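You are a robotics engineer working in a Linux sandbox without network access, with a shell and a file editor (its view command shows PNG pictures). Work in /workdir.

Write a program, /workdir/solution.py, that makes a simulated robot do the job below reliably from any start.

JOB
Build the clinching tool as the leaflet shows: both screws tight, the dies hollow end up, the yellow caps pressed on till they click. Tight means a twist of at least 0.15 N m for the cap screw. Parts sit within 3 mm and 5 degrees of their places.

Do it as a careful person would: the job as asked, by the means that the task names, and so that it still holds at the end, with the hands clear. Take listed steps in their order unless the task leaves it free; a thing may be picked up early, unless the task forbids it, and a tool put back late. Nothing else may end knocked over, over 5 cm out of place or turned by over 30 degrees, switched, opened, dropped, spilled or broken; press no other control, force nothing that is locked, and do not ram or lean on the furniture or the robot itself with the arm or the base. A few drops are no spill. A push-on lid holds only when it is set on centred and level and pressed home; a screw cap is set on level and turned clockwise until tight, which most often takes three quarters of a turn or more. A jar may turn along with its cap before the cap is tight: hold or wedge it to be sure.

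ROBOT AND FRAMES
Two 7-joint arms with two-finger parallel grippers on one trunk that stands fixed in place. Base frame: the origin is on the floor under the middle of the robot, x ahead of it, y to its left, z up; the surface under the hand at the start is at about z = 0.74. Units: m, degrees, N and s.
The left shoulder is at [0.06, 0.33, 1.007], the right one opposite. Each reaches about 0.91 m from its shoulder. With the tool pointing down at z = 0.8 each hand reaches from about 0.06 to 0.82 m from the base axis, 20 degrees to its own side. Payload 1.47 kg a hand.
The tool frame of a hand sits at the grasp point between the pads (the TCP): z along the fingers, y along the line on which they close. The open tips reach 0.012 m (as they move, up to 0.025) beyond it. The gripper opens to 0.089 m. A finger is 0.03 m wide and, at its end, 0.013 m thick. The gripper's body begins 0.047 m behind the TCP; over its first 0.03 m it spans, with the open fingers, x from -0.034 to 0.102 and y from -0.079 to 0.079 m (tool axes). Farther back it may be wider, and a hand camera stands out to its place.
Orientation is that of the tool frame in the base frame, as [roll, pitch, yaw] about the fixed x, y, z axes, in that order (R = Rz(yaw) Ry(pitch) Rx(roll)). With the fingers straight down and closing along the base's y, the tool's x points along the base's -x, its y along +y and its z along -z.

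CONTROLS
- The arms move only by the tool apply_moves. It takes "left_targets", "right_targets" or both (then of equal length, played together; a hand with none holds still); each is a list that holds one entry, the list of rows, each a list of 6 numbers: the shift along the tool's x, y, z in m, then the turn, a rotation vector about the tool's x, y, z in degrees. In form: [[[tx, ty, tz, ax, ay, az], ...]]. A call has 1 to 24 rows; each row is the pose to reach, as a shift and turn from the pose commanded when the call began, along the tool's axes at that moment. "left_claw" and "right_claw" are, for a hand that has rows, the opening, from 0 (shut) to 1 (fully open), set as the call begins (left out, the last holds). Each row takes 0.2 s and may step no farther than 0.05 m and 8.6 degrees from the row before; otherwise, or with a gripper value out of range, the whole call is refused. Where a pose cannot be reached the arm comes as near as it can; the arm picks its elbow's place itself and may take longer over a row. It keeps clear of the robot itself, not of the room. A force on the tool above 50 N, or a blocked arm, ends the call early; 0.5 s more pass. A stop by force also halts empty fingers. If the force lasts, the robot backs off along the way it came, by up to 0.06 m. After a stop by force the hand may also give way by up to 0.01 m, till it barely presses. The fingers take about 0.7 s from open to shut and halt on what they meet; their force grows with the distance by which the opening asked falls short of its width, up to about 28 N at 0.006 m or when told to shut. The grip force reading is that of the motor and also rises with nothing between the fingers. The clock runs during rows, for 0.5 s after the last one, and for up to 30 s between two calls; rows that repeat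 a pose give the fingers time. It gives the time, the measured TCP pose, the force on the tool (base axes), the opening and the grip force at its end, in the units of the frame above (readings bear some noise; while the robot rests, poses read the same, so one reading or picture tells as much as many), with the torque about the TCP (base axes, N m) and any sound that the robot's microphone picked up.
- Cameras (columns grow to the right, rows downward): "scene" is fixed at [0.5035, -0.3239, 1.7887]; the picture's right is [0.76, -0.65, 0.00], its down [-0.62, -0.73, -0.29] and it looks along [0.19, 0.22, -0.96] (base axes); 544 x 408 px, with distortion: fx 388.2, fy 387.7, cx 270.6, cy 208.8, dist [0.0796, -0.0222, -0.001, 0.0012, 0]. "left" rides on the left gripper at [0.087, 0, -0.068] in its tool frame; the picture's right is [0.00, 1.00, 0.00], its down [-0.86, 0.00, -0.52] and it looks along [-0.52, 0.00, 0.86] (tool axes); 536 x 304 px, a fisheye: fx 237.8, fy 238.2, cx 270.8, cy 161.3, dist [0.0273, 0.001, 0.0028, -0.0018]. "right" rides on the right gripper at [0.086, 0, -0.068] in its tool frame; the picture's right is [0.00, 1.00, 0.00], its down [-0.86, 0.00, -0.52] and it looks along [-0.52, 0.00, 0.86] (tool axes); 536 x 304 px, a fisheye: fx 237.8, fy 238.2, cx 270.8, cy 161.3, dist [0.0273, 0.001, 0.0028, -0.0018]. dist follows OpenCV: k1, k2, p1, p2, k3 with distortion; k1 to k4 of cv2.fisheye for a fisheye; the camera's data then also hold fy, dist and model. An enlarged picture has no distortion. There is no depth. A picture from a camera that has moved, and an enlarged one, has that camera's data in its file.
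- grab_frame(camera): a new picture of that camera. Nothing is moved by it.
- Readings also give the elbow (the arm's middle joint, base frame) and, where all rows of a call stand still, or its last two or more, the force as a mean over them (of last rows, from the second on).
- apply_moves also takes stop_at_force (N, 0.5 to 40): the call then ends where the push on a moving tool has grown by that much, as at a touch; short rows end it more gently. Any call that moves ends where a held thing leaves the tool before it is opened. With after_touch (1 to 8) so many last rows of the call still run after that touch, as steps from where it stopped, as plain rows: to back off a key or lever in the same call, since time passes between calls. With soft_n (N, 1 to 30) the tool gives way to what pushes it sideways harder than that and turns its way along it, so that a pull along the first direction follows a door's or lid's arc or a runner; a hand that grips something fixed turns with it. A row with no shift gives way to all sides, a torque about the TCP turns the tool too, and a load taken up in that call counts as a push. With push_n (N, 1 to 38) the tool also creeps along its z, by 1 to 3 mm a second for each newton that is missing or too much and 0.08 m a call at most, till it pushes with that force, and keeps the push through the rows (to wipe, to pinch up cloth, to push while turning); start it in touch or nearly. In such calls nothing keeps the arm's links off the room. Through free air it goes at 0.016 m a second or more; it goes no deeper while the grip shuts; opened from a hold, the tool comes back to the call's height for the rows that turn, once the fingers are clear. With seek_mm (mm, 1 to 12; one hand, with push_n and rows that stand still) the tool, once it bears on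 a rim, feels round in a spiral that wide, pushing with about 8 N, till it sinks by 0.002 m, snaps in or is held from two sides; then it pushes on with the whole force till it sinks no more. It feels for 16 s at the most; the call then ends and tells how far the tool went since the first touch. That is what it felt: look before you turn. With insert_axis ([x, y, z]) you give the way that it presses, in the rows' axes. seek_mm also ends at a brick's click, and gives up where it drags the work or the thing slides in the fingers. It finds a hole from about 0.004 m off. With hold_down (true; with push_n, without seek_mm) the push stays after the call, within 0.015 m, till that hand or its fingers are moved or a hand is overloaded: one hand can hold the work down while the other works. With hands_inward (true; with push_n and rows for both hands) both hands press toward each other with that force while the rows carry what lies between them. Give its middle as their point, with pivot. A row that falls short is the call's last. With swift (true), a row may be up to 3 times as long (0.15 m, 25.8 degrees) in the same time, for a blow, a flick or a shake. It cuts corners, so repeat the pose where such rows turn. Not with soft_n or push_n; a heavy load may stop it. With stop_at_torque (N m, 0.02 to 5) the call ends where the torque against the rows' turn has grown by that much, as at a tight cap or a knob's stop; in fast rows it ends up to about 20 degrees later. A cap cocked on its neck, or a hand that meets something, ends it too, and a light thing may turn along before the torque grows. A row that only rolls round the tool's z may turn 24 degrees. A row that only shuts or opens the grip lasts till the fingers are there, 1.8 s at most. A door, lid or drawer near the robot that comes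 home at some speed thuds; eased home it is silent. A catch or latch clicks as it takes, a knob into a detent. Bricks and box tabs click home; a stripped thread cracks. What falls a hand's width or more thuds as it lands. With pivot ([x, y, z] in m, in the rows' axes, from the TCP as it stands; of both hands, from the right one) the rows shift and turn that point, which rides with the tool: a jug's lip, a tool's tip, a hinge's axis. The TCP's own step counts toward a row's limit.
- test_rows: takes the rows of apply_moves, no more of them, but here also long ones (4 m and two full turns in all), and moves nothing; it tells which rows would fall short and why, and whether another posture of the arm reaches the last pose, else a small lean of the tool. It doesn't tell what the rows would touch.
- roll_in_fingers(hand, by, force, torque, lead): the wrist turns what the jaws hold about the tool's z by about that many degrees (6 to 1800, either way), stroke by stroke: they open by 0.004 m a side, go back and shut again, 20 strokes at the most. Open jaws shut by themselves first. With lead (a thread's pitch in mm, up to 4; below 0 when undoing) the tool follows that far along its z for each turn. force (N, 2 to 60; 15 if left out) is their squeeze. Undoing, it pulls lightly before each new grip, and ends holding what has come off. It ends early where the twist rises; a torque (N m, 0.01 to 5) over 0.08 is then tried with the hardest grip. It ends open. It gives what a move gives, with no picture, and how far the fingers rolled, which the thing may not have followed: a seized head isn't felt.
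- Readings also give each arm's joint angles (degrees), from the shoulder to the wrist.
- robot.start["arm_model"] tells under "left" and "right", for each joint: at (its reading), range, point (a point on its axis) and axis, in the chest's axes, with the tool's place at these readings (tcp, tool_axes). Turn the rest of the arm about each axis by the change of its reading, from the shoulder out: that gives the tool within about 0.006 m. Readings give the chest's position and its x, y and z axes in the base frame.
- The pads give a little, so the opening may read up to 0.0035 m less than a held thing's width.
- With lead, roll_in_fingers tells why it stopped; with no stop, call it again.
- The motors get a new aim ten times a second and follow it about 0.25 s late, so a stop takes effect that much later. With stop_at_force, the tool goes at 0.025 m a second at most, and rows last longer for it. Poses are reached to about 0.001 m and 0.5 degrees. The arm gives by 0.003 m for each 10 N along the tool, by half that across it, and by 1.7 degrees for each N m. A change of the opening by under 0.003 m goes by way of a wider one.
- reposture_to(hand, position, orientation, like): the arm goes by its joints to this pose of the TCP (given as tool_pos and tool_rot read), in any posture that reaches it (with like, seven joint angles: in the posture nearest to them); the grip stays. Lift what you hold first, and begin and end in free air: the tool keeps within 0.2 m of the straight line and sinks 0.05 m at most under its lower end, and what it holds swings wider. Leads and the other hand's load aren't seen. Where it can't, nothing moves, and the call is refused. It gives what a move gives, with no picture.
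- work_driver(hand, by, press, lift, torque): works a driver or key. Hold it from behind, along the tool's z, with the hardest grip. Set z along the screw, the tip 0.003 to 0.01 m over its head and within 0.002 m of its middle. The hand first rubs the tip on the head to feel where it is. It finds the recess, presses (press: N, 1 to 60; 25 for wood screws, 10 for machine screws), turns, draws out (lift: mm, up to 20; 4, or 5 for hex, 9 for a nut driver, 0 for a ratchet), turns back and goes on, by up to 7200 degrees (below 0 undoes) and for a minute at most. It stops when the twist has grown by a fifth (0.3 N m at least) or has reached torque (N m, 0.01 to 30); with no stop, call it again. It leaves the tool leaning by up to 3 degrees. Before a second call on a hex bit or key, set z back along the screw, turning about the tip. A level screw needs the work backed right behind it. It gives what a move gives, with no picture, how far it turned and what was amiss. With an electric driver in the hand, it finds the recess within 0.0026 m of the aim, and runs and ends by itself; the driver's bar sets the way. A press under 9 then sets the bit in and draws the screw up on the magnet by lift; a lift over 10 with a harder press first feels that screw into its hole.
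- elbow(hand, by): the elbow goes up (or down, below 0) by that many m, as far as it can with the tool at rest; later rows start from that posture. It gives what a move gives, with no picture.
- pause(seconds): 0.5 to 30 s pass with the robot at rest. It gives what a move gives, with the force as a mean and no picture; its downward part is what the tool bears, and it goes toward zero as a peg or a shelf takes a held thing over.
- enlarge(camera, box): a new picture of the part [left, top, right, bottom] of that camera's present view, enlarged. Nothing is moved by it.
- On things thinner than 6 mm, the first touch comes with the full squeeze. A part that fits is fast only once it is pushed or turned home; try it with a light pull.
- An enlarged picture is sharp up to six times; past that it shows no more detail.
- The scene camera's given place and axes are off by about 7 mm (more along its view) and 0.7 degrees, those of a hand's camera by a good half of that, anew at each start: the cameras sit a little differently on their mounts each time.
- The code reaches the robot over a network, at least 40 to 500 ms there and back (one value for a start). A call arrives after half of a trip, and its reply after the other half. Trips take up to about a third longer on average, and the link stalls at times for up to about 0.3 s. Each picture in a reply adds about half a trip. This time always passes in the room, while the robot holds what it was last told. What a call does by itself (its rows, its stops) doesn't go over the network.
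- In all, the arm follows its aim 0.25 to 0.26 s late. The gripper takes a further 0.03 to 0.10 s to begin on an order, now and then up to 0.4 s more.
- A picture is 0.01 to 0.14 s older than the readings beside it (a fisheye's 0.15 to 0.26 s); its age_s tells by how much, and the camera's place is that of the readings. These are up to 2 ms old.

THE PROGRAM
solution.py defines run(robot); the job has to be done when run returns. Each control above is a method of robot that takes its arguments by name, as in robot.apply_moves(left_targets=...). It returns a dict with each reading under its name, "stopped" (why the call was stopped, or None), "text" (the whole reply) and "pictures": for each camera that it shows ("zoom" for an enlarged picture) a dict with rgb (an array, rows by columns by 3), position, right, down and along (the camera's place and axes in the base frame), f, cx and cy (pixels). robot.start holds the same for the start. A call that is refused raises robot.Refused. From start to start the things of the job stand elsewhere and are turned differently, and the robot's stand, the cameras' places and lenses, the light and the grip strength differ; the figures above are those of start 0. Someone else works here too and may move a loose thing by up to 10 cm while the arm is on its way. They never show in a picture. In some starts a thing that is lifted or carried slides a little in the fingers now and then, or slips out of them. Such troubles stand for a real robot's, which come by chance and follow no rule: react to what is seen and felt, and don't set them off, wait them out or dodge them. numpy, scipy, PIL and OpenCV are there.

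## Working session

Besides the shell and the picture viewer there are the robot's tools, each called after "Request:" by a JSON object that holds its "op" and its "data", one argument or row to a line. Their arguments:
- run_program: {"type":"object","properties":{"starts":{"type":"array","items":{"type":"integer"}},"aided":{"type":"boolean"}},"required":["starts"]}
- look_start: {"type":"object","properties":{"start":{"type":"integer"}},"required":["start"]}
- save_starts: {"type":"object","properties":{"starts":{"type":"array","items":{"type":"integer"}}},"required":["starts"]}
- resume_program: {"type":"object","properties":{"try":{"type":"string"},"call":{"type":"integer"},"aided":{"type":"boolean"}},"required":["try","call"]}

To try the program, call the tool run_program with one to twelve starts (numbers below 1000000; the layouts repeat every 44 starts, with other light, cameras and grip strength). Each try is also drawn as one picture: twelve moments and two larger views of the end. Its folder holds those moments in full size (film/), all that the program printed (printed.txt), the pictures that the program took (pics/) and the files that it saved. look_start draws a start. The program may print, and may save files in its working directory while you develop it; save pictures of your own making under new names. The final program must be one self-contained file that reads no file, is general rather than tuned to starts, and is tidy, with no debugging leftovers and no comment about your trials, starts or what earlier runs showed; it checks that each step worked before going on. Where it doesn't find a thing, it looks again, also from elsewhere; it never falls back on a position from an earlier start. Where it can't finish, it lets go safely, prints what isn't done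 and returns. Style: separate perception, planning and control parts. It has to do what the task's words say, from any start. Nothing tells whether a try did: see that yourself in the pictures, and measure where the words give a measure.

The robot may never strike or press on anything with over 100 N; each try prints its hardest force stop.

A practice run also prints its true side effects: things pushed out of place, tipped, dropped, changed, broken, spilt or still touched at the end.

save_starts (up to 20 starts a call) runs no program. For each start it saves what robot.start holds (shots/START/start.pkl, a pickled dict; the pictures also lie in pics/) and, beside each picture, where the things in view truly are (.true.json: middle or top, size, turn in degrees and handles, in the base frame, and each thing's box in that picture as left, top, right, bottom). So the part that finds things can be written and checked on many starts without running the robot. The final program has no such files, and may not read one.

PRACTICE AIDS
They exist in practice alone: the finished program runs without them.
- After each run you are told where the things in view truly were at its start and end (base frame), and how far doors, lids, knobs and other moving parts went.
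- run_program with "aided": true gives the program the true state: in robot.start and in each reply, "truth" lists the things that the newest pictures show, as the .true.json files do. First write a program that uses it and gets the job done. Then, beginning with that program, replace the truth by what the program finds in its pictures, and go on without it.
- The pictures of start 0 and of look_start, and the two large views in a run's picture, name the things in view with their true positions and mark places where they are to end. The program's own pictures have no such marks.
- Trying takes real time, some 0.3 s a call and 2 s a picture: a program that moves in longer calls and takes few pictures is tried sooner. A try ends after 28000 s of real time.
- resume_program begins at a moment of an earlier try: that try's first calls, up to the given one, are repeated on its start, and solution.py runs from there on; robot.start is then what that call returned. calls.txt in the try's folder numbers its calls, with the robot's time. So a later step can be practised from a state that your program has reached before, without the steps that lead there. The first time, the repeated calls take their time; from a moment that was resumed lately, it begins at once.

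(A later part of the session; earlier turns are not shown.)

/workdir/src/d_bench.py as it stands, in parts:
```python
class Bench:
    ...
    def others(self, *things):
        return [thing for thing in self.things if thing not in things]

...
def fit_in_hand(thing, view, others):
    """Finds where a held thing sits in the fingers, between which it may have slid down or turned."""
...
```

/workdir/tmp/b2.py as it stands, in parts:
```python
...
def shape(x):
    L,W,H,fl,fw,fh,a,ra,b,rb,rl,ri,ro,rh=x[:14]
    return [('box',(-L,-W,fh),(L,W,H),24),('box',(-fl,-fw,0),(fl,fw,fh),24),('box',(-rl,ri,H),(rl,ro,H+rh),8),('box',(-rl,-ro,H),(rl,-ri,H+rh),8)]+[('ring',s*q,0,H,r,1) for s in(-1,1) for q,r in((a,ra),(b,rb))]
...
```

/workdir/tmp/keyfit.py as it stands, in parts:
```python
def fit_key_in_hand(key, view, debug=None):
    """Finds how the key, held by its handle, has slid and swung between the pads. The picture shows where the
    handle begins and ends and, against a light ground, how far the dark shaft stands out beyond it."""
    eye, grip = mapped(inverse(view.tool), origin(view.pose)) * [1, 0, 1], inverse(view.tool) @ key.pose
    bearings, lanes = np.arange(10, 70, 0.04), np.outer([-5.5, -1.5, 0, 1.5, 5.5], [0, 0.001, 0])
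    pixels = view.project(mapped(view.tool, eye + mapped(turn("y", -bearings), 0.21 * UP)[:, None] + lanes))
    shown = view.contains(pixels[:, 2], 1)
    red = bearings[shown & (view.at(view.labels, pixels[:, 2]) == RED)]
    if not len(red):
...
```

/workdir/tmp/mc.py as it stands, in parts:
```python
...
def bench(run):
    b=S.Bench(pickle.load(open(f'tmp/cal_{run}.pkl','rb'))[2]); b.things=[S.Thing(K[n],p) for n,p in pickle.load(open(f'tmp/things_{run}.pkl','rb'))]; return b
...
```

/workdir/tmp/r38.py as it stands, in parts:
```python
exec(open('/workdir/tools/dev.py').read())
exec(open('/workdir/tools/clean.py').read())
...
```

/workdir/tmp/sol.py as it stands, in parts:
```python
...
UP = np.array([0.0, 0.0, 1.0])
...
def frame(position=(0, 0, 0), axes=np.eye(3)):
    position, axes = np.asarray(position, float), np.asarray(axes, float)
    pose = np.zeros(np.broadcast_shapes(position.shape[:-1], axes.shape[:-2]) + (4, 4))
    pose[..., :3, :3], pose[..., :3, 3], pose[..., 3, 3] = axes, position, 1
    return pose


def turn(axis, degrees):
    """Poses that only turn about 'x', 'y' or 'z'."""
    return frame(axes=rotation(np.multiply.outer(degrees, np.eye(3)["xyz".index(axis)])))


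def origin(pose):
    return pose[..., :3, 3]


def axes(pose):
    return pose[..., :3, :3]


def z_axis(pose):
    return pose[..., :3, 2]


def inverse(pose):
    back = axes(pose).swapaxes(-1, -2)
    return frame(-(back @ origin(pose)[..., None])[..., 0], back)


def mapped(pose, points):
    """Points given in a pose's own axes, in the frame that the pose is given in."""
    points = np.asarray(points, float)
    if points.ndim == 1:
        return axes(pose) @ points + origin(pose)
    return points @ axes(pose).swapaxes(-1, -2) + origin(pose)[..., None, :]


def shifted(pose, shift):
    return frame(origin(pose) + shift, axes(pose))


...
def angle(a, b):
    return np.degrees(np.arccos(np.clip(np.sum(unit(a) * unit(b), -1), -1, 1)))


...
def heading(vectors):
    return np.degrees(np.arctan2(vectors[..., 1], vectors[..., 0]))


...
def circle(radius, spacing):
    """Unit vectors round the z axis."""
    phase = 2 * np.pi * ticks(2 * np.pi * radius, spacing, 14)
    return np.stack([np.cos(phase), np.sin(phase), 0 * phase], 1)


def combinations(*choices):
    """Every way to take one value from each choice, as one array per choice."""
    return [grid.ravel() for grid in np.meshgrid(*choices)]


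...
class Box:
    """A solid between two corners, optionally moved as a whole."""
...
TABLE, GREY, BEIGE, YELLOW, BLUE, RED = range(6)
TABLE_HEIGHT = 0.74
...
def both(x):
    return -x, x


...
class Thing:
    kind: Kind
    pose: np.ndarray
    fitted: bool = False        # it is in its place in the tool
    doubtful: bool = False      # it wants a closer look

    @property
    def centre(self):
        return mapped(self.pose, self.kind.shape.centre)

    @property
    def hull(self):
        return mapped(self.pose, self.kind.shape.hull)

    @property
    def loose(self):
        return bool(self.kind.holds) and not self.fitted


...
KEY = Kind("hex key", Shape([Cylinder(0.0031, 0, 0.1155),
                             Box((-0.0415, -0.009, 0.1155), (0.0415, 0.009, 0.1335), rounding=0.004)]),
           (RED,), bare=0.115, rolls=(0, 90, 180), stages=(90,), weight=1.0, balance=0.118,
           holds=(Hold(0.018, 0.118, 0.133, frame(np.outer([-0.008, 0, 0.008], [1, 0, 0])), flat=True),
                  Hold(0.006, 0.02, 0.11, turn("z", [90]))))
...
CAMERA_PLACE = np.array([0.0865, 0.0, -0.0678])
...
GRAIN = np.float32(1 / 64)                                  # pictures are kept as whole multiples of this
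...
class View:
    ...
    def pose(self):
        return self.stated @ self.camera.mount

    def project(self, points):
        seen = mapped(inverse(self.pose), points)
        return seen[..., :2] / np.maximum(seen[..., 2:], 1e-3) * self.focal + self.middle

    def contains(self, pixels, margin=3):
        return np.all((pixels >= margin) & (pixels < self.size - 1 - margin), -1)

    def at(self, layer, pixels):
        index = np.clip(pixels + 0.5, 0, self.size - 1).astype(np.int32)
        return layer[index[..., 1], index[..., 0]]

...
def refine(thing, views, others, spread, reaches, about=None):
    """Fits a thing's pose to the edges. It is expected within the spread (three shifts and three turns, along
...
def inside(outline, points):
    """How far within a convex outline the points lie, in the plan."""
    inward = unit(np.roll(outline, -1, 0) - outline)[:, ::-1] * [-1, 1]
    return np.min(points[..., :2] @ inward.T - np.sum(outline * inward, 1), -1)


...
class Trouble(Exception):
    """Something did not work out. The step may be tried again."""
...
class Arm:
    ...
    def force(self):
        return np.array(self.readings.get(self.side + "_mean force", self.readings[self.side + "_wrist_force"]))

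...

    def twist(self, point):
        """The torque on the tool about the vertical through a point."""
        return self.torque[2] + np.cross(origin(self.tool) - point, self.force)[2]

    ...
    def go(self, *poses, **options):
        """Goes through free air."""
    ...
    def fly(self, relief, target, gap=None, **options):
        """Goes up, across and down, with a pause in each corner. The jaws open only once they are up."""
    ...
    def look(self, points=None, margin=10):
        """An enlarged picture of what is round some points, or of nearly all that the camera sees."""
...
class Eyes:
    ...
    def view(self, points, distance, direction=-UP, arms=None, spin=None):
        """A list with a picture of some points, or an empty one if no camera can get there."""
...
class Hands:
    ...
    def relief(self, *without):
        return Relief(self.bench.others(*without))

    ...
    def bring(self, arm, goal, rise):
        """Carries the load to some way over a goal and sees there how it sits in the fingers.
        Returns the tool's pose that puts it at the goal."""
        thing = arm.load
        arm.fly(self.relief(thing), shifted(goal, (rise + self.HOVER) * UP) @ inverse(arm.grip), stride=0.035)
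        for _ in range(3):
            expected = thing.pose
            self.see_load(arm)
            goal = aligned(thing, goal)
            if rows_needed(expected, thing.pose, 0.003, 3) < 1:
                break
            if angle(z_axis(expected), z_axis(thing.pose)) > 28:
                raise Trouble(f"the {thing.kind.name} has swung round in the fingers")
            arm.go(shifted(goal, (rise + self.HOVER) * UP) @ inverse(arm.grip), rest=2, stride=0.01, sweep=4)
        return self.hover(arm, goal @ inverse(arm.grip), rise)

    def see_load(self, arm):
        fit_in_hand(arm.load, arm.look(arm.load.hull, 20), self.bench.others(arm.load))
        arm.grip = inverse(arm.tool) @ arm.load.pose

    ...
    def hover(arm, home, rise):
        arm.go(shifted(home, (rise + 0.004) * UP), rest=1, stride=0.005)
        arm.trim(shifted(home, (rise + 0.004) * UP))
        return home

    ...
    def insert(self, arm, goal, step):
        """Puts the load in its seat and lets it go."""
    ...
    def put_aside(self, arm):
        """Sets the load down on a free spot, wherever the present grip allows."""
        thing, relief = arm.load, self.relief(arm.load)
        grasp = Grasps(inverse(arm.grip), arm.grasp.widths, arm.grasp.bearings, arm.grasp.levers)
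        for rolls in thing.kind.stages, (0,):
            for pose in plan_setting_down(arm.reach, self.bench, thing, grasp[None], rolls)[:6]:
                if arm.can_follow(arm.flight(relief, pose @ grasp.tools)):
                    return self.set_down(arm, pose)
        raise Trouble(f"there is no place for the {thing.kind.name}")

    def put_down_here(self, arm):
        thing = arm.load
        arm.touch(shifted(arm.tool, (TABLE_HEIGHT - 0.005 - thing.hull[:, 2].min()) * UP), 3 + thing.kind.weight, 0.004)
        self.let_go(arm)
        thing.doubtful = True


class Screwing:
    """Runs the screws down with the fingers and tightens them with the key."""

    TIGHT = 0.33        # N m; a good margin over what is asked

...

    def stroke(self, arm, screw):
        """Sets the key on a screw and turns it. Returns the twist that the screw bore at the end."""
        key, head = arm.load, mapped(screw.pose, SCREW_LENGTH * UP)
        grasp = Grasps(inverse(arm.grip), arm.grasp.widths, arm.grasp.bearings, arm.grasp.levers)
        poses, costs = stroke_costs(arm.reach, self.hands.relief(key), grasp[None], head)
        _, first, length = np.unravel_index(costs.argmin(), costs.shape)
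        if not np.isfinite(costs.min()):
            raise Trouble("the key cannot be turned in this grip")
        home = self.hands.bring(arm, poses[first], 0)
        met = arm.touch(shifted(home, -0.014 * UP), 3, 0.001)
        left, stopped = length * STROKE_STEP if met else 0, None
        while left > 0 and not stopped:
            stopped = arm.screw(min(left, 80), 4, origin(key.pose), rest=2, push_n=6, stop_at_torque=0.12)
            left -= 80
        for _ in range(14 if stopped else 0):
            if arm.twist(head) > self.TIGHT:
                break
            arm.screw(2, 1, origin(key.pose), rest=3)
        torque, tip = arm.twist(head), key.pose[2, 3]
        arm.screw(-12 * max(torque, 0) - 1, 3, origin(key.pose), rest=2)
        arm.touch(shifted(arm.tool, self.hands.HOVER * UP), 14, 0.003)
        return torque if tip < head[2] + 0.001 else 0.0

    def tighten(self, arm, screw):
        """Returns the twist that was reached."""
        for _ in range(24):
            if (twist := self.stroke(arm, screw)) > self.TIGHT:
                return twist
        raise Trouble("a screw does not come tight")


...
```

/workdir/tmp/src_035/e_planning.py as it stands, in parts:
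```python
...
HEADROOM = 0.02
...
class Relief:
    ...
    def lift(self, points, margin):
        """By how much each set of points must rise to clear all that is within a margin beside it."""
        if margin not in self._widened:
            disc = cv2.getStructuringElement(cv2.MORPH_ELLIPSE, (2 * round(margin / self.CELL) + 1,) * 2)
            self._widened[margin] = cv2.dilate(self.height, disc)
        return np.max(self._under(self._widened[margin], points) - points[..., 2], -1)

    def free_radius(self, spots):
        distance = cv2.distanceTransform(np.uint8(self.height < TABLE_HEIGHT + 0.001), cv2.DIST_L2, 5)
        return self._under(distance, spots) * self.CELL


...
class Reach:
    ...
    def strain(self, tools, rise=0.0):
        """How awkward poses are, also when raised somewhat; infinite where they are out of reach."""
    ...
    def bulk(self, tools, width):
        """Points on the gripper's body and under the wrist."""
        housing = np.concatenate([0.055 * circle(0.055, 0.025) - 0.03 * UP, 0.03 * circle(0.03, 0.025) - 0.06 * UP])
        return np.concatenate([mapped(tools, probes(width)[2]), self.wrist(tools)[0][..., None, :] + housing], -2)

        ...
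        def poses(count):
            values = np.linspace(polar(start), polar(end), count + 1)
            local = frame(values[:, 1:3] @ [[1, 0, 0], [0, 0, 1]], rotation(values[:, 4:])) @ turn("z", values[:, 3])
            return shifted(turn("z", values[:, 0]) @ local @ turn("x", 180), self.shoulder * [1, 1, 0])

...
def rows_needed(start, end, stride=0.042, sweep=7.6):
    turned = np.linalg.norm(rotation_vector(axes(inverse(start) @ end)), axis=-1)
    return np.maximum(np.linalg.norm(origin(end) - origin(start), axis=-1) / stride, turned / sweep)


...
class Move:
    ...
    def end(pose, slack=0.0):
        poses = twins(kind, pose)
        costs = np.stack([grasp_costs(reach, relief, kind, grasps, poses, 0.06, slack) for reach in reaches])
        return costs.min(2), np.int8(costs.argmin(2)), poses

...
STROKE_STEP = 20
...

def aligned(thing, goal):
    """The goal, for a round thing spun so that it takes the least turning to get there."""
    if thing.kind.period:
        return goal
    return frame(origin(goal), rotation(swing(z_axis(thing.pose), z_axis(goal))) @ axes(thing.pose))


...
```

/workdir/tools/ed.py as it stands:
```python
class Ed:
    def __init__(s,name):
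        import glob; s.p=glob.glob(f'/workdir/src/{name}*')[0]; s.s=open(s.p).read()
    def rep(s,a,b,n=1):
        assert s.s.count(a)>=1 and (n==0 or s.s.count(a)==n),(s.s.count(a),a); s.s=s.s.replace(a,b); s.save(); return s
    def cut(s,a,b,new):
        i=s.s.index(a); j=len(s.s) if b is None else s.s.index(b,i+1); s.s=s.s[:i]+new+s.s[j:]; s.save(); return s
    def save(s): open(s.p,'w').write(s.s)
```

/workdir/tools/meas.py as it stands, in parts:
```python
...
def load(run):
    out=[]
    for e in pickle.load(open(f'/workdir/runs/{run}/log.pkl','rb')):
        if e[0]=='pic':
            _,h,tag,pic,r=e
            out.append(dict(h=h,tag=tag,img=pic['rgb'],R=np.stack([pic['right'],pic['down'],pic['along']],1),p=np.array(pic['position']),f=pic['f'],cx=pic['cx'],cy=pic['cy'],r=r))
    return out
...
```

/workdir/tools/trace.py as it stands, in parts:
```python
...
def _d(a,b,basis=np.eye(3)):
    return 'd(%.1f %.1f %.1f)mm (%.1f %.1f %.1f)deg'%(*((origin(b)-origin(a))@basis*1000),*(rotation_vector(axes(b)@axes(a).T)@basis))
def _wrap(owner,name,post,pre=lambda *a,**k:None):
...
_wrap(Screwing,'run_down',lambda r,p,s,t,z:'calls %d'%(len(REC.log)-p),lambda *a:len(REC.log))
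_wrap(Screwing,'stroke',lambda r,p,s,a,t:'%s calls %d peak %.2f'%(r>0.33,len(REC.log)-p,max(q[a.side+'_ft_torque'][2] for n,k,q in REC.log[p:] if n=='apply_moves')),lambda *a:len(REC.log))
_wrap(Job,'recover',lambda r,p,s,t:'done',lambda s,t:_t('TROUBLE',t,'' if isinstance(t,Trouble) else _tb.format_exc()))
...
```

```bash
cd /workdir; ls -la tools tmp/*.py | head -60; cat tools/drops.py | head -40; cat src/g_eyes.py
```

```text
-rw-r--r-- 1 agent agent   1724 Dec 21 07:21 tmp/b1.py
-rw-r--r-- 1 agent agent   1277 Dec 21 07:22 tmp/b2.py
-rw-r--r-- 1 agent agent    589 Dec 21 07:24 tmp/b3.py
-rw-r--r-- 1 agent agent    608 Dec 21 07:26 tmp/b4.py
-rw-r--r-- 1 agent agent   1222 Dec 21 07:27 tmp/b5.py
-rw-r--r-- 1 agent agent    618 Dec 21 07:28 tmp/b6.py
-rw-r--r-- 1 agent agent   1241 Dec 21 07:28 tmp/b7.py
-rw-r--r-- 1 agent agent   2854 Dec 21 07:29 tmp/b8.py
-rw-r--r-- 1 agent agent   1115 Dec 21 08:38 tmp/dev1.py
-rw-r--r-- 1 agent agent   2232 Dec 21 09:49 tmp/dev2.py
-rw-r--r-- 1 agent agent   3719 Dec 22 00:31 tmp/dev_extra.py
-rw-r--r-- 1 agent agent  12381 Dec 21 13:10 tmp/e.py
-rw-r--r-- 1 agent agent   5938 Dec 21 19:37 tmp/e1.py
-rw-r--r-- 1 agent agent 122539 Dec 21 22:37 tmp/final.py
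-rw-r--r-- 1 agent agent 122476 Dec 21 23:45 tmp/final_034.py
-rw-r--r-- 1 agent agent   1146 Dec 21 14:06 tmp/h1.py
-rw-r--r-- 1 agent agent   1388 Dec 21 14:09 tmp/h2.py
-rw-r--r-- 1 agent agent   1079 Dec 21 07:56 tmp/k.py
-rw-r--r-- 1 agent agent    484 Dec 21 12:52 tmp/k1.py
-rw-r--r-- 1 agent agent    502 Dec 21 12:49 tmp/k2.py
-rw-r--r-- 1 agent agent    713 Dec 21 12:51 tmp/k3.py
-rw-r--r-- 1 agent agent    945 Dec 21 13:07 tmp/k4.py
-rw-r--r-- 1 agent agent   1295 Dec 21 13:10 tmp/k5.py
-rw-r--r-- 1 agent agent   2188 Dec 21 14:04 tmp/k6.py
-rw-r--r-- 1 agent agent    654 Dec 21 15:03 tmp/k7.py
-rw-r--r-- 1 agent agent   2247 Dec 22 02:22 tmp/keyfit.py
-rw-r--r-- 1 agent agent   3365 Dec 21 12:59 tmp/mc.py
-rw-r--r-- 1 agent agent    743 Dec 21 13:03 tmp/mc2.py
-rw-r--r-- 1 agent agent   1664 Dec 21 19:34 tmp/mem.py
-rw-r--r-- 1 agent agent    750 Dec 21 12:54 tmp/mk.py
-rw-r--r-- 1 agent agent    176 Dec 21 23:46 tmp/mk38.py
-rw-r--r-- 1 agent agent   1889 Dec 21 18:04 tmp/p1.py
-rw-r--r-- 1 agent agent    951 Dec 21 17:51 tmp/p2.py
-rw-r--r-- 1 agent agent    839 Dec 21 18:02 tmp/p3.py
-rw-r--r-- 1 agent agent   1532 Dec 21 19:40 tmp/p4.py
-rw-r--r-- 1 agent agent    475 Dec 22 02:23 tmp/q.py
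-rw-r--r-- 1 agent agent    405 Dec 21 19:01 tmp/q1.py
-rw-r--r-- 1 agent agent   1111 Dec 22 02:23 tmp/q2.py
-rw-r--r-- 1 agent agent    660 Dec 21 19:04 tmp/q3.py
-rw-r--r-- 1 agent agent   1022 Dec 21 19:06 tmp/q4.py
-rw-r--r-- 1 agent agent   1509 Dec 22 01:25 tmp/r38.py
-rw-r--r-- 1 agent agent 125087 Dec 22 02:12 tmp/sol.py
-rw-r--r-- 1 agent agent    795 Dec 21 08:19 tmp/t.py
-rw-r--r-- 1 agent agent    983 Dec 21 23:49 tmp/t1.py
-rw-r--r-- 1 agent agent    728 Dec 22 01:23 tmp/t10.py
-rw-r--r-- 1 agent agent   1505 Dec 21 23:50 tmp/t2.py
-rw-r--r-- 1 agent agent    607 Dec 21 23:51 tmp/t3.py
-rw-r--r-- 1 agent agent   1049 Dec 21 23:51 tmp/t4.py
-rw-r--r-- 1 agent agent    408 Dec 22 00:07 tmp/t5.py
-rw-r--r-- 1 agent agent    502 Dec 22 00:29 tmp/t6.py
-rw-r--r-- 1 agent agent   1070 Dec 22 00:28 tmp/t7.py
-rw-r--r-- 1 agent agent    795 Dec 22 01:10 tmp/t8.py
-rw-r--r-- 1 agent agent    484 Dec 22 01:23 tmp/t9.py
-rw-r--r-- 1 agent agent    959 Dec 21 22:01 tmp/wander.py

tools:
total 128
drwxr-xr-x  2 agent agent 4096 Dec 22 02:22 .
drwxr-xr-x 10 agent agent 4096 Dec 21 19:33 ..
-rw-r--r--  1 agent agent 1536 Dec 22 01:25 bench_close.py


# ---- development: lets go of loads on purpose ----
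_P,_PER_TASK,_DRAG=0.55,1,True
_rng=np.random.default_rng(int(_time.time()*1000)%2**31); _count={}; _JOB=[None]; _todrag=set(); _dragged=set()
_fly=Arm.fly
def _dropping(arm,relief,target,**o):
    name=(_JOB[0].tasks or [['end']])[0][0]
    if arm.load and _count.get(name,0)<_PER_TASK and np.linalg.norm(origin(target)-origin(arm.tool))>0.1 and _rng.random()<_P:
        _count[name]=_count.get(name,0)+1
        path=arm.flight(relief,target); k=int(np.clip(_rng.uniform(0,1.1)*len(path),1,len(path)-1))
        arm.go(path[0],*path[:k],**o)
        t,arm.load=arm.load,None
        arm.follow(path[k:min(k+2,len(path)-1)] if k<len(path)-1 else [arm.tool],gap=arm.gap+0.012,rest=3,**o)
        _t('DROP',t.kind.name,t.centre.round(3),'at %d/%d'%(k,len(path)))
        if _DRAG and t.kind not in _dragged and _rng.random()<0.5: _todrag.add(t.kind)
        raise Lost(t,'was let go on purpose')
    return _fly(arm,relief,target,**o)
Arm.fly=_dropping
_take=Job.take
def _taking(s,thing,*a):
    if thing.kind in _todrag and (tilt(thing.pose)>20 or thing.kind in (BLOCK,CAP)):
        _todrag.discard(thing.kind); _dragged.add(thing.kind); _t('FORCED DRAG',thing.kind.name,thing.centre.round(4),'T%.0f'%tilt(thing.pose))
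        return s.hands.drag(thing,partial(plan_drag,s.reaches,s.bench,thing))
    return _take(s,thing,*a)
Job.take=_taking
_init=Job.__init__
def _initing(s,robot): _init(s,robot); _JOB[0]=s
Job.__init__=_initing
_rec=Job.recover; _n={}
def _recovering(s,tr):
    _n[s.tasks[0][0]]=_n.get(s.tasks[0][0],0)+1
    if _n[s.tasks[0][0]]>5 or REC.clock>4200: raise Missing('dev: too many tries')
    return _rec(s,tr)
Job.recover=_recovering
def ring(point, radius):
    return point + radius * circle(radius, 1)


class Eyes:
    """Moves the empty hands about to look at the bench."""

    def __init__(self, arms):
        self.arms, self.bench, self.base = arms, None, None
        self.active, self.last_seen = None, {}

    @staticmethod
    def pose_of(arm, x, y, z, yaw, lean):
        return frame((x, arm.outward * y, z)) @ turn("z", arm.outward * yaw) @ turn("x", 180) @ turn("y", lean)

    def park(self, arm):
        """Takes an empty hand to its side of the bench, in a good posture."""
        home, relief = self.pose_of(arm, 0.38, 0.55, 1.1, 34, 5), Relief(self.bench.things if self.bench else [])
        if rows_needed(arm.tool, home) > 1:
            if arm.can_follow(arm.flight(relief, home)):
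                arm.fly(relief, home, gap=FULL_GAP)
            else:
                arm.back_out(1.08)
            arm.reposture(home)

    def use(self, arm):
        """Takes the other arm out of this one's way, and this one out of a corner."""
        for other in self.arms:
            if other is not arm:
                self.park(other)
        self.active = arm
        if arm.tool[2, 3] < 0.95 and not arm.can_follow(shifted(arm.tool, [0.08 * UP])):
            self.park(arm)
        arm.raise_elbow()

    def view(self, points, distance, direction=-UP, arms=None, spin=None):
        """A list with a picture of some points, or an empty one if no camera can get there."""
        relief, point = Relief(self.bench.things), (points.min(0) + points.max(0)) / 2
        for _ in range(5):
            options = [(cost + (arm is not self.active), arm, tool) for arm in arms or self.arms
                       for cost, tool in viewpoints(arm.reach, relief, arm.tool, point, distance, direction, spin)[:1]]
            if not options:
                break
            _, arm, tool = min(options, key=lambda option: option[0])
            self.use(arm)
            if arm.can_follow(arm.flight(relief, tool)):
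                arm.fly(relief, tool, gap=FULL_GAP)
                return [arm.look(points)]
            arm.reach.refused.append(tool)
        return []

    def views_round(self, points, distance, count, first=90, slant=0.42):
        """Pictures of some points from several sides."""
        sides = first + np.arange(count) * 360 / count
        return [view for side in sides for view in self.view(points, distance, mapped(turn("z", side), [slant, 0, -1]))]

    def sweep(self, xs, ys, arms=None):
        """Overlapping pictures from above."""
        views = []
        for column, y in enumerate(ys):
            for x in xs[::-1 if column % 2 else 1]:
                views += self.view(ring(np.array([x, y, TABLE_HEIGHT]), 0.215), 0.44, arms=arms)
        return views

    def find_base(self):
        """The first look, from high up: the bench, the leaflet and the base."""
        for arm in self.arms:
            arm.go(shifted(arm.tool, max(1.11 - arm.tool[2, 3], 0) * UP), gap=FULL_GAP)
        for arm in self.arms:
            arm.reposture(self.pose_of(arm, 0.42, 0.42, 1.14, 14, 10))
        views = []
        for stance in (0.48, 0.17, 1.16, -20, 40), (0.6, 0.25, 1.2, -15, 52), (0.46, 0.2, 1.2, -10, 15):
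            for arm in self.arms:
                arm.go(self.pose_of(arm, *stance), rest=2)
                views.append(arm.look())
            self.bench = Bench(table_outline(views))
            leaflet = self.bench.discover(LEAFLET, views)
            self.base = self.bench.discover(BASE, views)
            if leaflet and self.base and quality(leaflet, views, [self.base]) > 0.5:
                break
        if not leaflet or not self.base:
            raise Trouble("the base and the leaflet were not found")
        return views

    def take_stock(self):
        """Finds everything, and learns on the base how the cameras sit."""
        overview = self.find_base()
        x, y, _ = self.base.centre
        close, survey = [], []
        for arm in self.arms:
            for spin, slant in (-100, 0.4), (-30, 0), (30, 0.4), (100, 0):
                direction = slant * unit((self.base.centre - arm.reach.shoulder) * [1, 1, 0]) - UP
                close += self.view(self.base.hull, 0.28, direction, [arm], spin)
            survey += self.sweep([x - 0.07, x + 0.17], y + 0.06 + arm.outward * np.array([0.09, 0.27, 0.45]), [arm])
        if any(sum(view.camera is arm.camera for view in close) < 2 for arm in self.arms):
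            raise Trouble("the base could not be seen well enough")
        showing = [view for view in close + survey if view.contains(view.project(self.base.centre))]
        calibrate(self.base, showing, [], [(24, 16, 10, 6, 3, 2), (10, 6, 3, 2), (3, 2, 2)])
        self.bench.outline = table_outline(overview + close + survey)
        self.bench.track(self.bench.all(LEAFLET)[0], overview)
        self.bench.complete(close + survey, FIXTURES + PARTS + FIXTURES)    # parts may hide much of a fixture
        calibrate(self.base, showing, self.bench.others(self.base), [(3, 2, 2)] * 2)

    def inspect(self, thing):
        """Looks at a doubtful thing closely from three sides, and finds its pose anew."""
        radius = thing.kind.shape.radius
        views = self.views_round(ring(thing.centre, radius + 0.015), 0.17 + radius, 3)
        thing.doubtful = False
        if not views:
            return
        self.forget(thing)
        self.bench.complete(views, PARTS[:PARTS.index(thing.kind)])     # it may be another part that is missing
        seen = self.bench.discover(thing.kind, views, thing)
        if seen:
            seen.doubtful = np.linalg.norm(seen.centre - thing.centre) > radius + 0.01      # it was out of the middle
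            if seen.kind in (DIE, CAP) and abs(tilt(seen.pose) - 90) < 40:
                ends = self.views_round(ring(seen.centre, radius + 0.015), 0.17, 2, heading(z_axis(seen.pose)), 1.1)
                seen.pose = faced(seen, ends, self.bench.others(seen)).pose

    def forget(self, thing):
        self.bench.things.remove(thing)
        self.last_seen[thing.kind] = np.r_[thing.centre[:2], TABLE_HEIGHT + 0.02]

    def tour(self, shift):
        """Two sets of pictures: of the whole bench, and into the tool."""
        low, high = self.bench.outline.min(0) + shift, self.bench.outline.max(0)
        yield self.sweep(np.arange(low[0], min(high[0], 0.95), 0.2), np.arange(low[1], high[1], 0.2))
        yield self.views_round(self.base.hull, 0.24, 5, 360 * shift, 4 * shift)

    def wide_looks(self, kind):
        """Sets of pictures, first round where a thing of a kind was last seen and then of everything."""
        if (place := self.last_seen.get(kind)) is not None:
            yield self.views_round(ring(place, 0.14), 0.3, 4)
            yield self.views_round(ring(place, 0.25), 0.42, 4, 45)
        yield from self.tour(0.1)
        for thing in self.bench.things:     # it may have been taken for something else
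            thing.doubtful |= thing.loose
        yield from self.tour(0.2)

    def searches(self, kind):
        """The wide sets of pictures, each followed by close ones of what it leaves unexplained."""
        visited = []
        for views in filter(None, self.wide_looks(kind)):
            yield views
            for place in self.bench.unexplained(views, 4, visited):
                visited.append(place)
                yield self.views_round(ring(place, 0.05), 0.2, 3)

    def find(self, kind):
        """All the things of a kind. First looks at whatever is in doubt, and searches for whatever is missing."""
        kinds = PARTS if kind in PARTS else (kind, *PARTS)
        searches = {other: self.searches(other) for other in kinds}
        for _ in range(200):
            doubtful = [thing for thing in self.bench.things if thing.doubtful and thing.loose]
            missing = [other for other in kinds if len(self.bench.all(other)) < other.count]
            if doubtful:
                self.inspect(doubtful[0])
            elif not missing:
                return self.bench.all(kind)
            elif (views := next(searches[missing[0]], None)) is None:
                raise Missing(f"a {missing[0].name} could not be found")
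            elif views:
                self.bench.question(views)
                self.bench.complete(views, kinds)
        raise Missing("the parts could not be made out")
```

```bash
cd /workdir; rm -rf tmp/src_036; cp -r src tmp/src_036; mv tmp/keyfit.py tmp/keyfit_proto.py; cat > tmp/e.py <<'E'
import sys; sys.path.insert(0,'/workdir/tools')
from ed import Ed
Ed('b_').rep("Box((-0.0415, -0.009, 0.1155), (0.0415, 0.009, 0.1335), rounding=0.004)]","Box((-0.042, -0.009, 0.1155), (0.042, 0.009, 0.1335), rounding=0.004)]")
d=Ed('d_')
d.s=d.s.rstrip('\n')+'''


def fit_key_in_hand(key, view):
    """The same for the key when it is held by its handle. Along the middle of the pads the picture shows where the
    handle begins and ends and, against a plain ground, how far the dark shaft stands out beyond it."""
    eye, pads = mapped(inverse(view.tool), origin(view.pose)) * [1, 0, 1], frame(0.018 * UP)
    bearings, lanes = np.arange(10, 70, 0.04), np.outer([-5.5, -1.5, 0, 1.5, 5.5], [0, 0.001, 0])
    pixels = view.project(mapped(view.tool, eye + mapped(turn("y", -bearings), 0.21 * UP)[:, None] + lanes))
    shown = view.contains(pixels[:, 2], 1)
    red = bearings[shown & (view.at(view.labels, pixels[:, 2]) == RED)]
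    if not len(red):
        return
    shade = np.log(GRAIN * view.at(view.image, pixels).mean(-1) + 10)
    darker = np.clip((shade[:, [0, -1]].min(1) - shade[:, 1:-1].mean(1)) / 0.3, 0, 1)
    gains = np.cumsum(((darker - 0.5) * (shown & (bearings < red[0])))[::-1])[::-1]     # if the tip is at a bearing

    slips = np.column_stack(combinations(np.arange(-10, 11) / 1000, np.arange(-10, 25) / 1000, np.arange(-16, 16, 0.2)))
    grips = pads @ frame(slips[:, :2] @ [[1, 0, 0], [0, 0, 1]]) @ turn("y", slips[:, 2])
    grips = grips @ (inverse(view.tool @ pads) @ key.pose)

    def span(centres, radius):
        """The bearings between which some balls on the key are seen."""
        sights = mapped(grips, centres) - eye
        middles, halves = heading(sights[..., [2, 0]] * [1, -1]), np.degrees(radius / np.linalg.norm(sights, axis=-1))
        return np.min(middles - halves, 1), np.max(middles + halves, 1)

    shaft, handle = KEY.shape.solids
    near, far = span(handle.hull - handle.rounding * np.sign(handle.hull - origin(handle.pose)), handle.rounding)
    tip, _ = span(np.outer(both(shaft.radius), [1, 0, 0]), 0)
    cost = ((near - red[0]) / 0.3) ** 2 + ((np.minimum(far, bearings[shown][-1]) - red[-1]) / 0.4) ** 2
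    cost += abs(slips) @ [1 / 0.003, 1 / 0.005, 1 / 3] - 0.5 * np.interp(tip, bearings, gains)
    key.pose = view.tool @ grips[cost.argmin()]
    refine(key, [view], [], [1e-7, 0.0003, 1e-7, 0.3, 1e-4, 0.5], (6, 3, 2), view.tool @ pads)


'''
d.save()
Ed('e_').rep('''def aligned(thing, goal):''','''def plan_lookout(reach, relief, outline, grip, over):
    """The shift from a pose of the held key to one at which the hand's camera sees its shaft against the bare bench."""
    tool, shifts = over @ inverse(grip), np.concatenate([r * circle(r, 0.03) for r in np.arange(0.03, 0.25, 0.02)])
    mark = mapped(over, 0.015 * UP)
    sight = mark - mapped(tool, CAMERA_PLACE)
    ground = mark + sight * (TABLE_HEIGHT - mark[2]) / sight[2] + shifts
    room = np.minimum(relief.free_radius(ground), inside(outline, ground))
    points = np.concatenate([mapped(over, KEY.shape.cloud), reach.bulk(tool, KEY.holds[0].width)])
    lifts = np.maximum(relief.lift(points + shifts[:, None], 0.026) + HEADROOM, 0)
    shifts = shifts + np.outer(lifts, UP)
    cost = reach.strain(shifted(tool, shifts)) + 15 * np.linalg.norm(shifts, axis=1) + 200 * np.maximum(0.045 - room, 0)
    return shifts[np.argmin(cost + 50 * lifts)]


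def aligned(thing, goal):''')
h=Ed('h_')
h.cut('''        thing = arm.load
        arm.fly(self.relief(thing), shifted(goal, (rise + self.HOVER)''','''    def see_load''','''        thing, relief = arm.load, self.relief(arm.load)
        over = lookout = (rise + self.HOVER) * UP
        if arm.has_key_by_handle:
            lookout = over + plan_lookout(arm.reach, relief, self.bench.outline, arm.grip, shifted(goal, over))
        arm.fly(relief, shifted(goal, lookout) @ inverse(arm.grip), stride=0.035)
        for _ in range(3):
            expected = thing.pose
            self.see_load(arm)
            goal = aligned(thing, goal)
            if rows_needed(expected, thing.pose, 0.003, 3) < 1:
                break
            if angle(z_axis(expected), z_axis(thing.pose)) > 28:
                raise Trouble(f"the {thing.kind.name} has swung round in the fingers")
            arm.go(shifted(goal, lookout) @ inverse(arm.grip), rest=2, stride=0.01, sweep=4)
        if arm.has_key_by_handle:
            arm.fly(relief, shifted(goal, over) @ inverse(arm.grip), stride=0.035)
        return self.hover(arm, goal @ inverse(arm.grip), rise)

''')
h.rep('''        fit_in_hand(arm.load, arm.look(arm.load.hull, 20), self.bench.others(arm.load))
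''','''        if arm.has_key_by_handle:
            fit_key_in_hand(arm.load, arm.look(arm.load.hull, 40))
        else:
            fit_in_hand(arm.load, arm.look(arm.load.hull, 20), self.bench.others(arm.load))
''')
Ed('f_').rep('''    def twist(self, point):''','''    @property
    def has_key_by_handle(self):
        return self.load.kind is KEY and self.grasp.widths == KEY.holds[0].width

    def twist(self, point):''')
i=Ed('i_')
i.rep('''    def stroke(self, arm, screw):
        """Sets the key on a screw and turns it. Returns the twist that the screw bore at the end."""''','''    def stroke(self, arm, screw, aside):
        """Sets the key on a screw, a little aside if asked, and turns it.
        Returns the twist that the screw bore at the end, and whether the key sank into its socket."""''')
i.rep("self.hands.bring(arm, poses[first], 0)","self.hands.bring(arm, shifted(poses[first], aside), 0)")
i.rep('''        left, stopped = length * STROKE_STEP if met else 0, None
''','''        left, stopped, first_touch = length * STROKE_STEP if met else 0, None, key.pose[2, 3]
''')
i.rep('''        torque, tip = arm.twist(head), key.pose[2, 3]
''','''        torque, tip, wedged = arm.twist(head), key.pose[2, 3], np.linalg.norm(arm.force[:2]) > 8
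''')
i.rep('''        return torque if tip < head[2] + 0.001 else 0.0
''','''        return torque if tip < head[2] and not wedged else 0.0, 0.002 < first_touch - tip < 0.007
''')
i.cut('''        """Returns the twist that was reached."""''','''        raise Trouble("a screw does not come''','''        """Returns the twist that was reached. While the key misses the socket, its aim goes round in a spiral."""
        misses = 0
        for _ in range(24):
            twist, sank = self.stroke(arm, screw, mapped(turn("z", 137.5 * misses), [0.0008 * np.sqrt(misses), 0, 0]))
            if twist > self.TIGHT:
                return twist
            misses += not sank
            if misses > 9:
                break
''')
t=open('/workdir/tools/trace.py').read()
t=t.replace("lambda r,p,s,a,t:'%s calls %d peak %.2f'%(r>0.33,","lambda r,p,s,a,t,o:'%s sank %s calls %d peak %.2f'%(r[0]>0.33,r[1],")
if 'fit_key_in_hand' not in t: t+="""_wrap(_G,'fit_key_in_hand',lambda r,p,t,v:'%s tip %s'%(_d(p,t.pose,axes(v.tool)),(origin(inverse(v.tool)@t.pose)*1000).round(1)),lambda t,v:t.pose)
_wrap(_G,'plan_lookout',lambda r,p,*a:str((r*1000).round()))
"""
open('/workdir/tools/trace.py','w').write(t)
E
python tmp/e.py; tail -c 300 src/d_bench.py | cat -A | tail -4; head -3 src/e_planning.py; tail -c 100 tmp/src_036/d_bench.py | cat -A | tail -3; cat tmp/dev_extra.py | head -5; cat tmp/r38.py
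```

```text
    key.pose = view.tool @ grips[cost.argmin()]$
    refine(key, [view], [], [1e-7, 0.0003, 1e-7, 0.3, 1e-4, 0.5], (6, 3, 2), view.tool @ pads)$
$
$
# ======================================================================================
# Planning: where a hand can go, how it takes hold of a thing, and from where it looks
# ======================================================================================
    return score$
$
$


# ---- development tracer ----
_TR=open('trace.txt','w')
def _t(*a):
exec(open('/workdir/tools/dev.py').read())
exec(open('/workdir/tools/clean.py').read())
P,eye,cams=cleanviews('034_start38')
def side(n):
    if n==8 or 19<=n<=59 or 142<=n<=256 or 326<=n<=390 or 431<=n<=457 or 478<=n<=531: return 'left'
    return 'right'
V={}
for n,p in P:
    if n>560: break
    pose=S.frame(p['position'],S.camera_axes(p)); T=pose@S.inverse(eye)
    v=S.View(p,cams[side(n)],T,0.089); v.call=n; V[n]=v
def rng(a,b): return [V[n] for n in V if a<=n<=b]
f='/workdir/tmp/st38.pkl'
K={k.name:k for k in (*S.FIXTURES,*S.PARTS,S.BASE,S.LEAFLET)}
if not os.path.exists(f):
    ov=[V[8],V[10]]; b=S.Bench(S.table_outline(ov)); b.discover(S.LEAFLET,ov); base=b.discover(S.BASE,ov)
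    cal=rng(19,103); sh=[v for v in cal if v.contains(v.project(base.centre))]
    S.calibrate(base,sh,[],[(24,16,10,6,3,2),(10,6,3,2),(3,2,2)]); b.track(b.all(S.LEAFLET)[0],ov); b.complete(cal)
    S.calibrate(base,sh,b.others(base),[(3,2,2)]*2)
    pickle.dump(({h:cams[h].mount for h in cams},[(t.kind.name,t.pose) for t in b.things],b.outline),open(f,'wb'))
m,th,o=pickle.load(open(f,'rb'))
for h in cams: cams[h].mount=m[h]
b=S.Bench(o,[S.Thing(K[n],p) for n,p in th]); base=b.all(S.BASE)[0]
blk=b.all(S.BLOCK)[0]; blk.pose=base.pose@S.frame((0,0,S.BASE_TOP)); blk.fitted=True
for t in b.all(S.SCREW): b.things.remove(t)
st=S.STEPS[1]
seats=[base.pose@S.frame((x,0,st.height)) for x in st.xs]
seats.sort(key=lambda p:p[1,3])
b.things.append(S.Thing(S.SCREW,seats[0],True)); b.vacancy=S.Thing(S.SCREW,seats[1])
```

```bash
cd /workdir; ls; ls src tools tmp | head -150; wc -l src/*.py; md5sum solution.py tmp/final_034.py
```

```text
__pycache__
pics
runs
shots
solution.py
src
start0
tmp
tools
src:
a_geometry.py
b_models.py
c_perception.py
d_bench.py
e_planning.py
f_arm.py
g_eyes.py
h_hands.py
i_screws.py
j_job.py

tmp:
a.png
a1.png
a13.png
b.png
b1.py
b10.pkl
b2.py
b3.py
b4.py
b5.py
b6.py
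b7.pkl
b7.py
b8.py
b_new.txt
b_old.txt
c.png
c0.txt
c1.txt
cal_016_start0.pkl
cal_016_start1.pkl
cal_016_start13.pkl
cal_016_start7.pkl
cal_017_start6.pkl
cal_020_start10.pkl
cal_020_start15.pkl
cal_020_start6.pkl
cal_020_start7.pkl
cal_021_start0.pkl
cal_021_start1.pkl
cal_021_start12.pkl
cal_021_start14.pkl
cal_021_start2.pkl
cal_021_start9.pkl
cal_022_start3.pkl
cal_022_start4.pkl
cal_022_start5.pkl
cal_022_start8.pkl
cal_023_start16.pkl
cal_023_start18.pkl
cal_023_start3.pkl
cal_025_start0.pkl
cal_025_start1.pkl
cal_025_start11.pkl
cal_025_start14.pkl
cal_025_start16.pkl
cal_025_start17.pkl
cal_025_start19.pkl
cal_025_start9.pkl
cal_026_start46.pkl
cal_026_start50.pkl
cal_026_start55.pkl
cal_026_start62.pkl
cal_028_start20.pkl
cal_028_start21.pkl
cal_028_start22.pkl
cal_028_start23.pkl
cal_028_start24.pkl
cal_028_start25.pkl
cal_028_start26.pkl
cal_028_start27.pkl
cal_029_start47.pkl
cal_029_start48.pkl
cal_029_start49.pkl
cal_029_start51.pkl
cal_029_start52.pkl
cal_029_start56.pkl
cal_029_start57.pkl
cal_029_start71.pkl
cal_030_start44.pkl
cal_030_start45.pkl
cal_030_start53.pkl
cal_030_start58.pkl
cal_030_start60.pkl
cal_030_start61.pkl
cal_030_start63.pkl
cal_030_start66.pkl
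cal_031_start103.pkl
cal_031_start106.pkl
cal_031_start108.pkl
cal_031_start109.pkl
cal_031_start90.pkl
cal_031_start94.pkl
cal_031_start98.pkl
cal_031_start99.pkl
cal_032_start132.pkl
cal_032_start134.pkl
cal_032_start135.pkl
cal_032_start139.pkl
cal_032_start141.pkl
cal_032_start145.pkl
cal_032_start149.pkl
cal_032_start155.pkl
cal_036_start145.pkl
cal_036_start35.pkl
cal_036_start38.pkl
cal_036_start44.pkl
cal_036_start46.pkl
cal_036_start57.pkl
cal_036_start62.pkl
cal_036_start9.pkl
dev1.py
dev2.py
dev_extra.py
e.py
e1.py
final.py
final_034.py
h1.py
h2.py
k.py
k0.log
k1.log
k1.py
k2.py
k3.py
k4.py
k5.py
k6.py
k7.py
key_025_start0.pkl
key_025_start1.pkl
key_025_start11.pkl
key_025_start14.pkl
key_025_start16.pkl
key_025_start17.pkl
key_025_start19.pkl
key_025_start9.pkl
key_028_start20.pkl
key_028_start21.pkl
key_028_start22.pkl
key_028_start23.pkl
key_028_start24.pkl
key_028_start25.pkl
key_028_start26.pkl
key_028_start27.pkl
key_029_start47.pkl
   280 src/a_geometry.py
   194 src/b_models.py
   612 src/c_perception.py
   169 src/d_bench.py
   405 src/e_planning.py
   218 src/f_arm.py
   167 src/g_eyes.py
   217 src/h_hands.py
    83 src/i_screws.py
   208 src/j_job.py
  2553 total
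4a2e196c6be92d27323c0a9fae434b41  solution.py
8dffc5231ee7a9a21cbc935d183b461a  tmp/final_034.py
```

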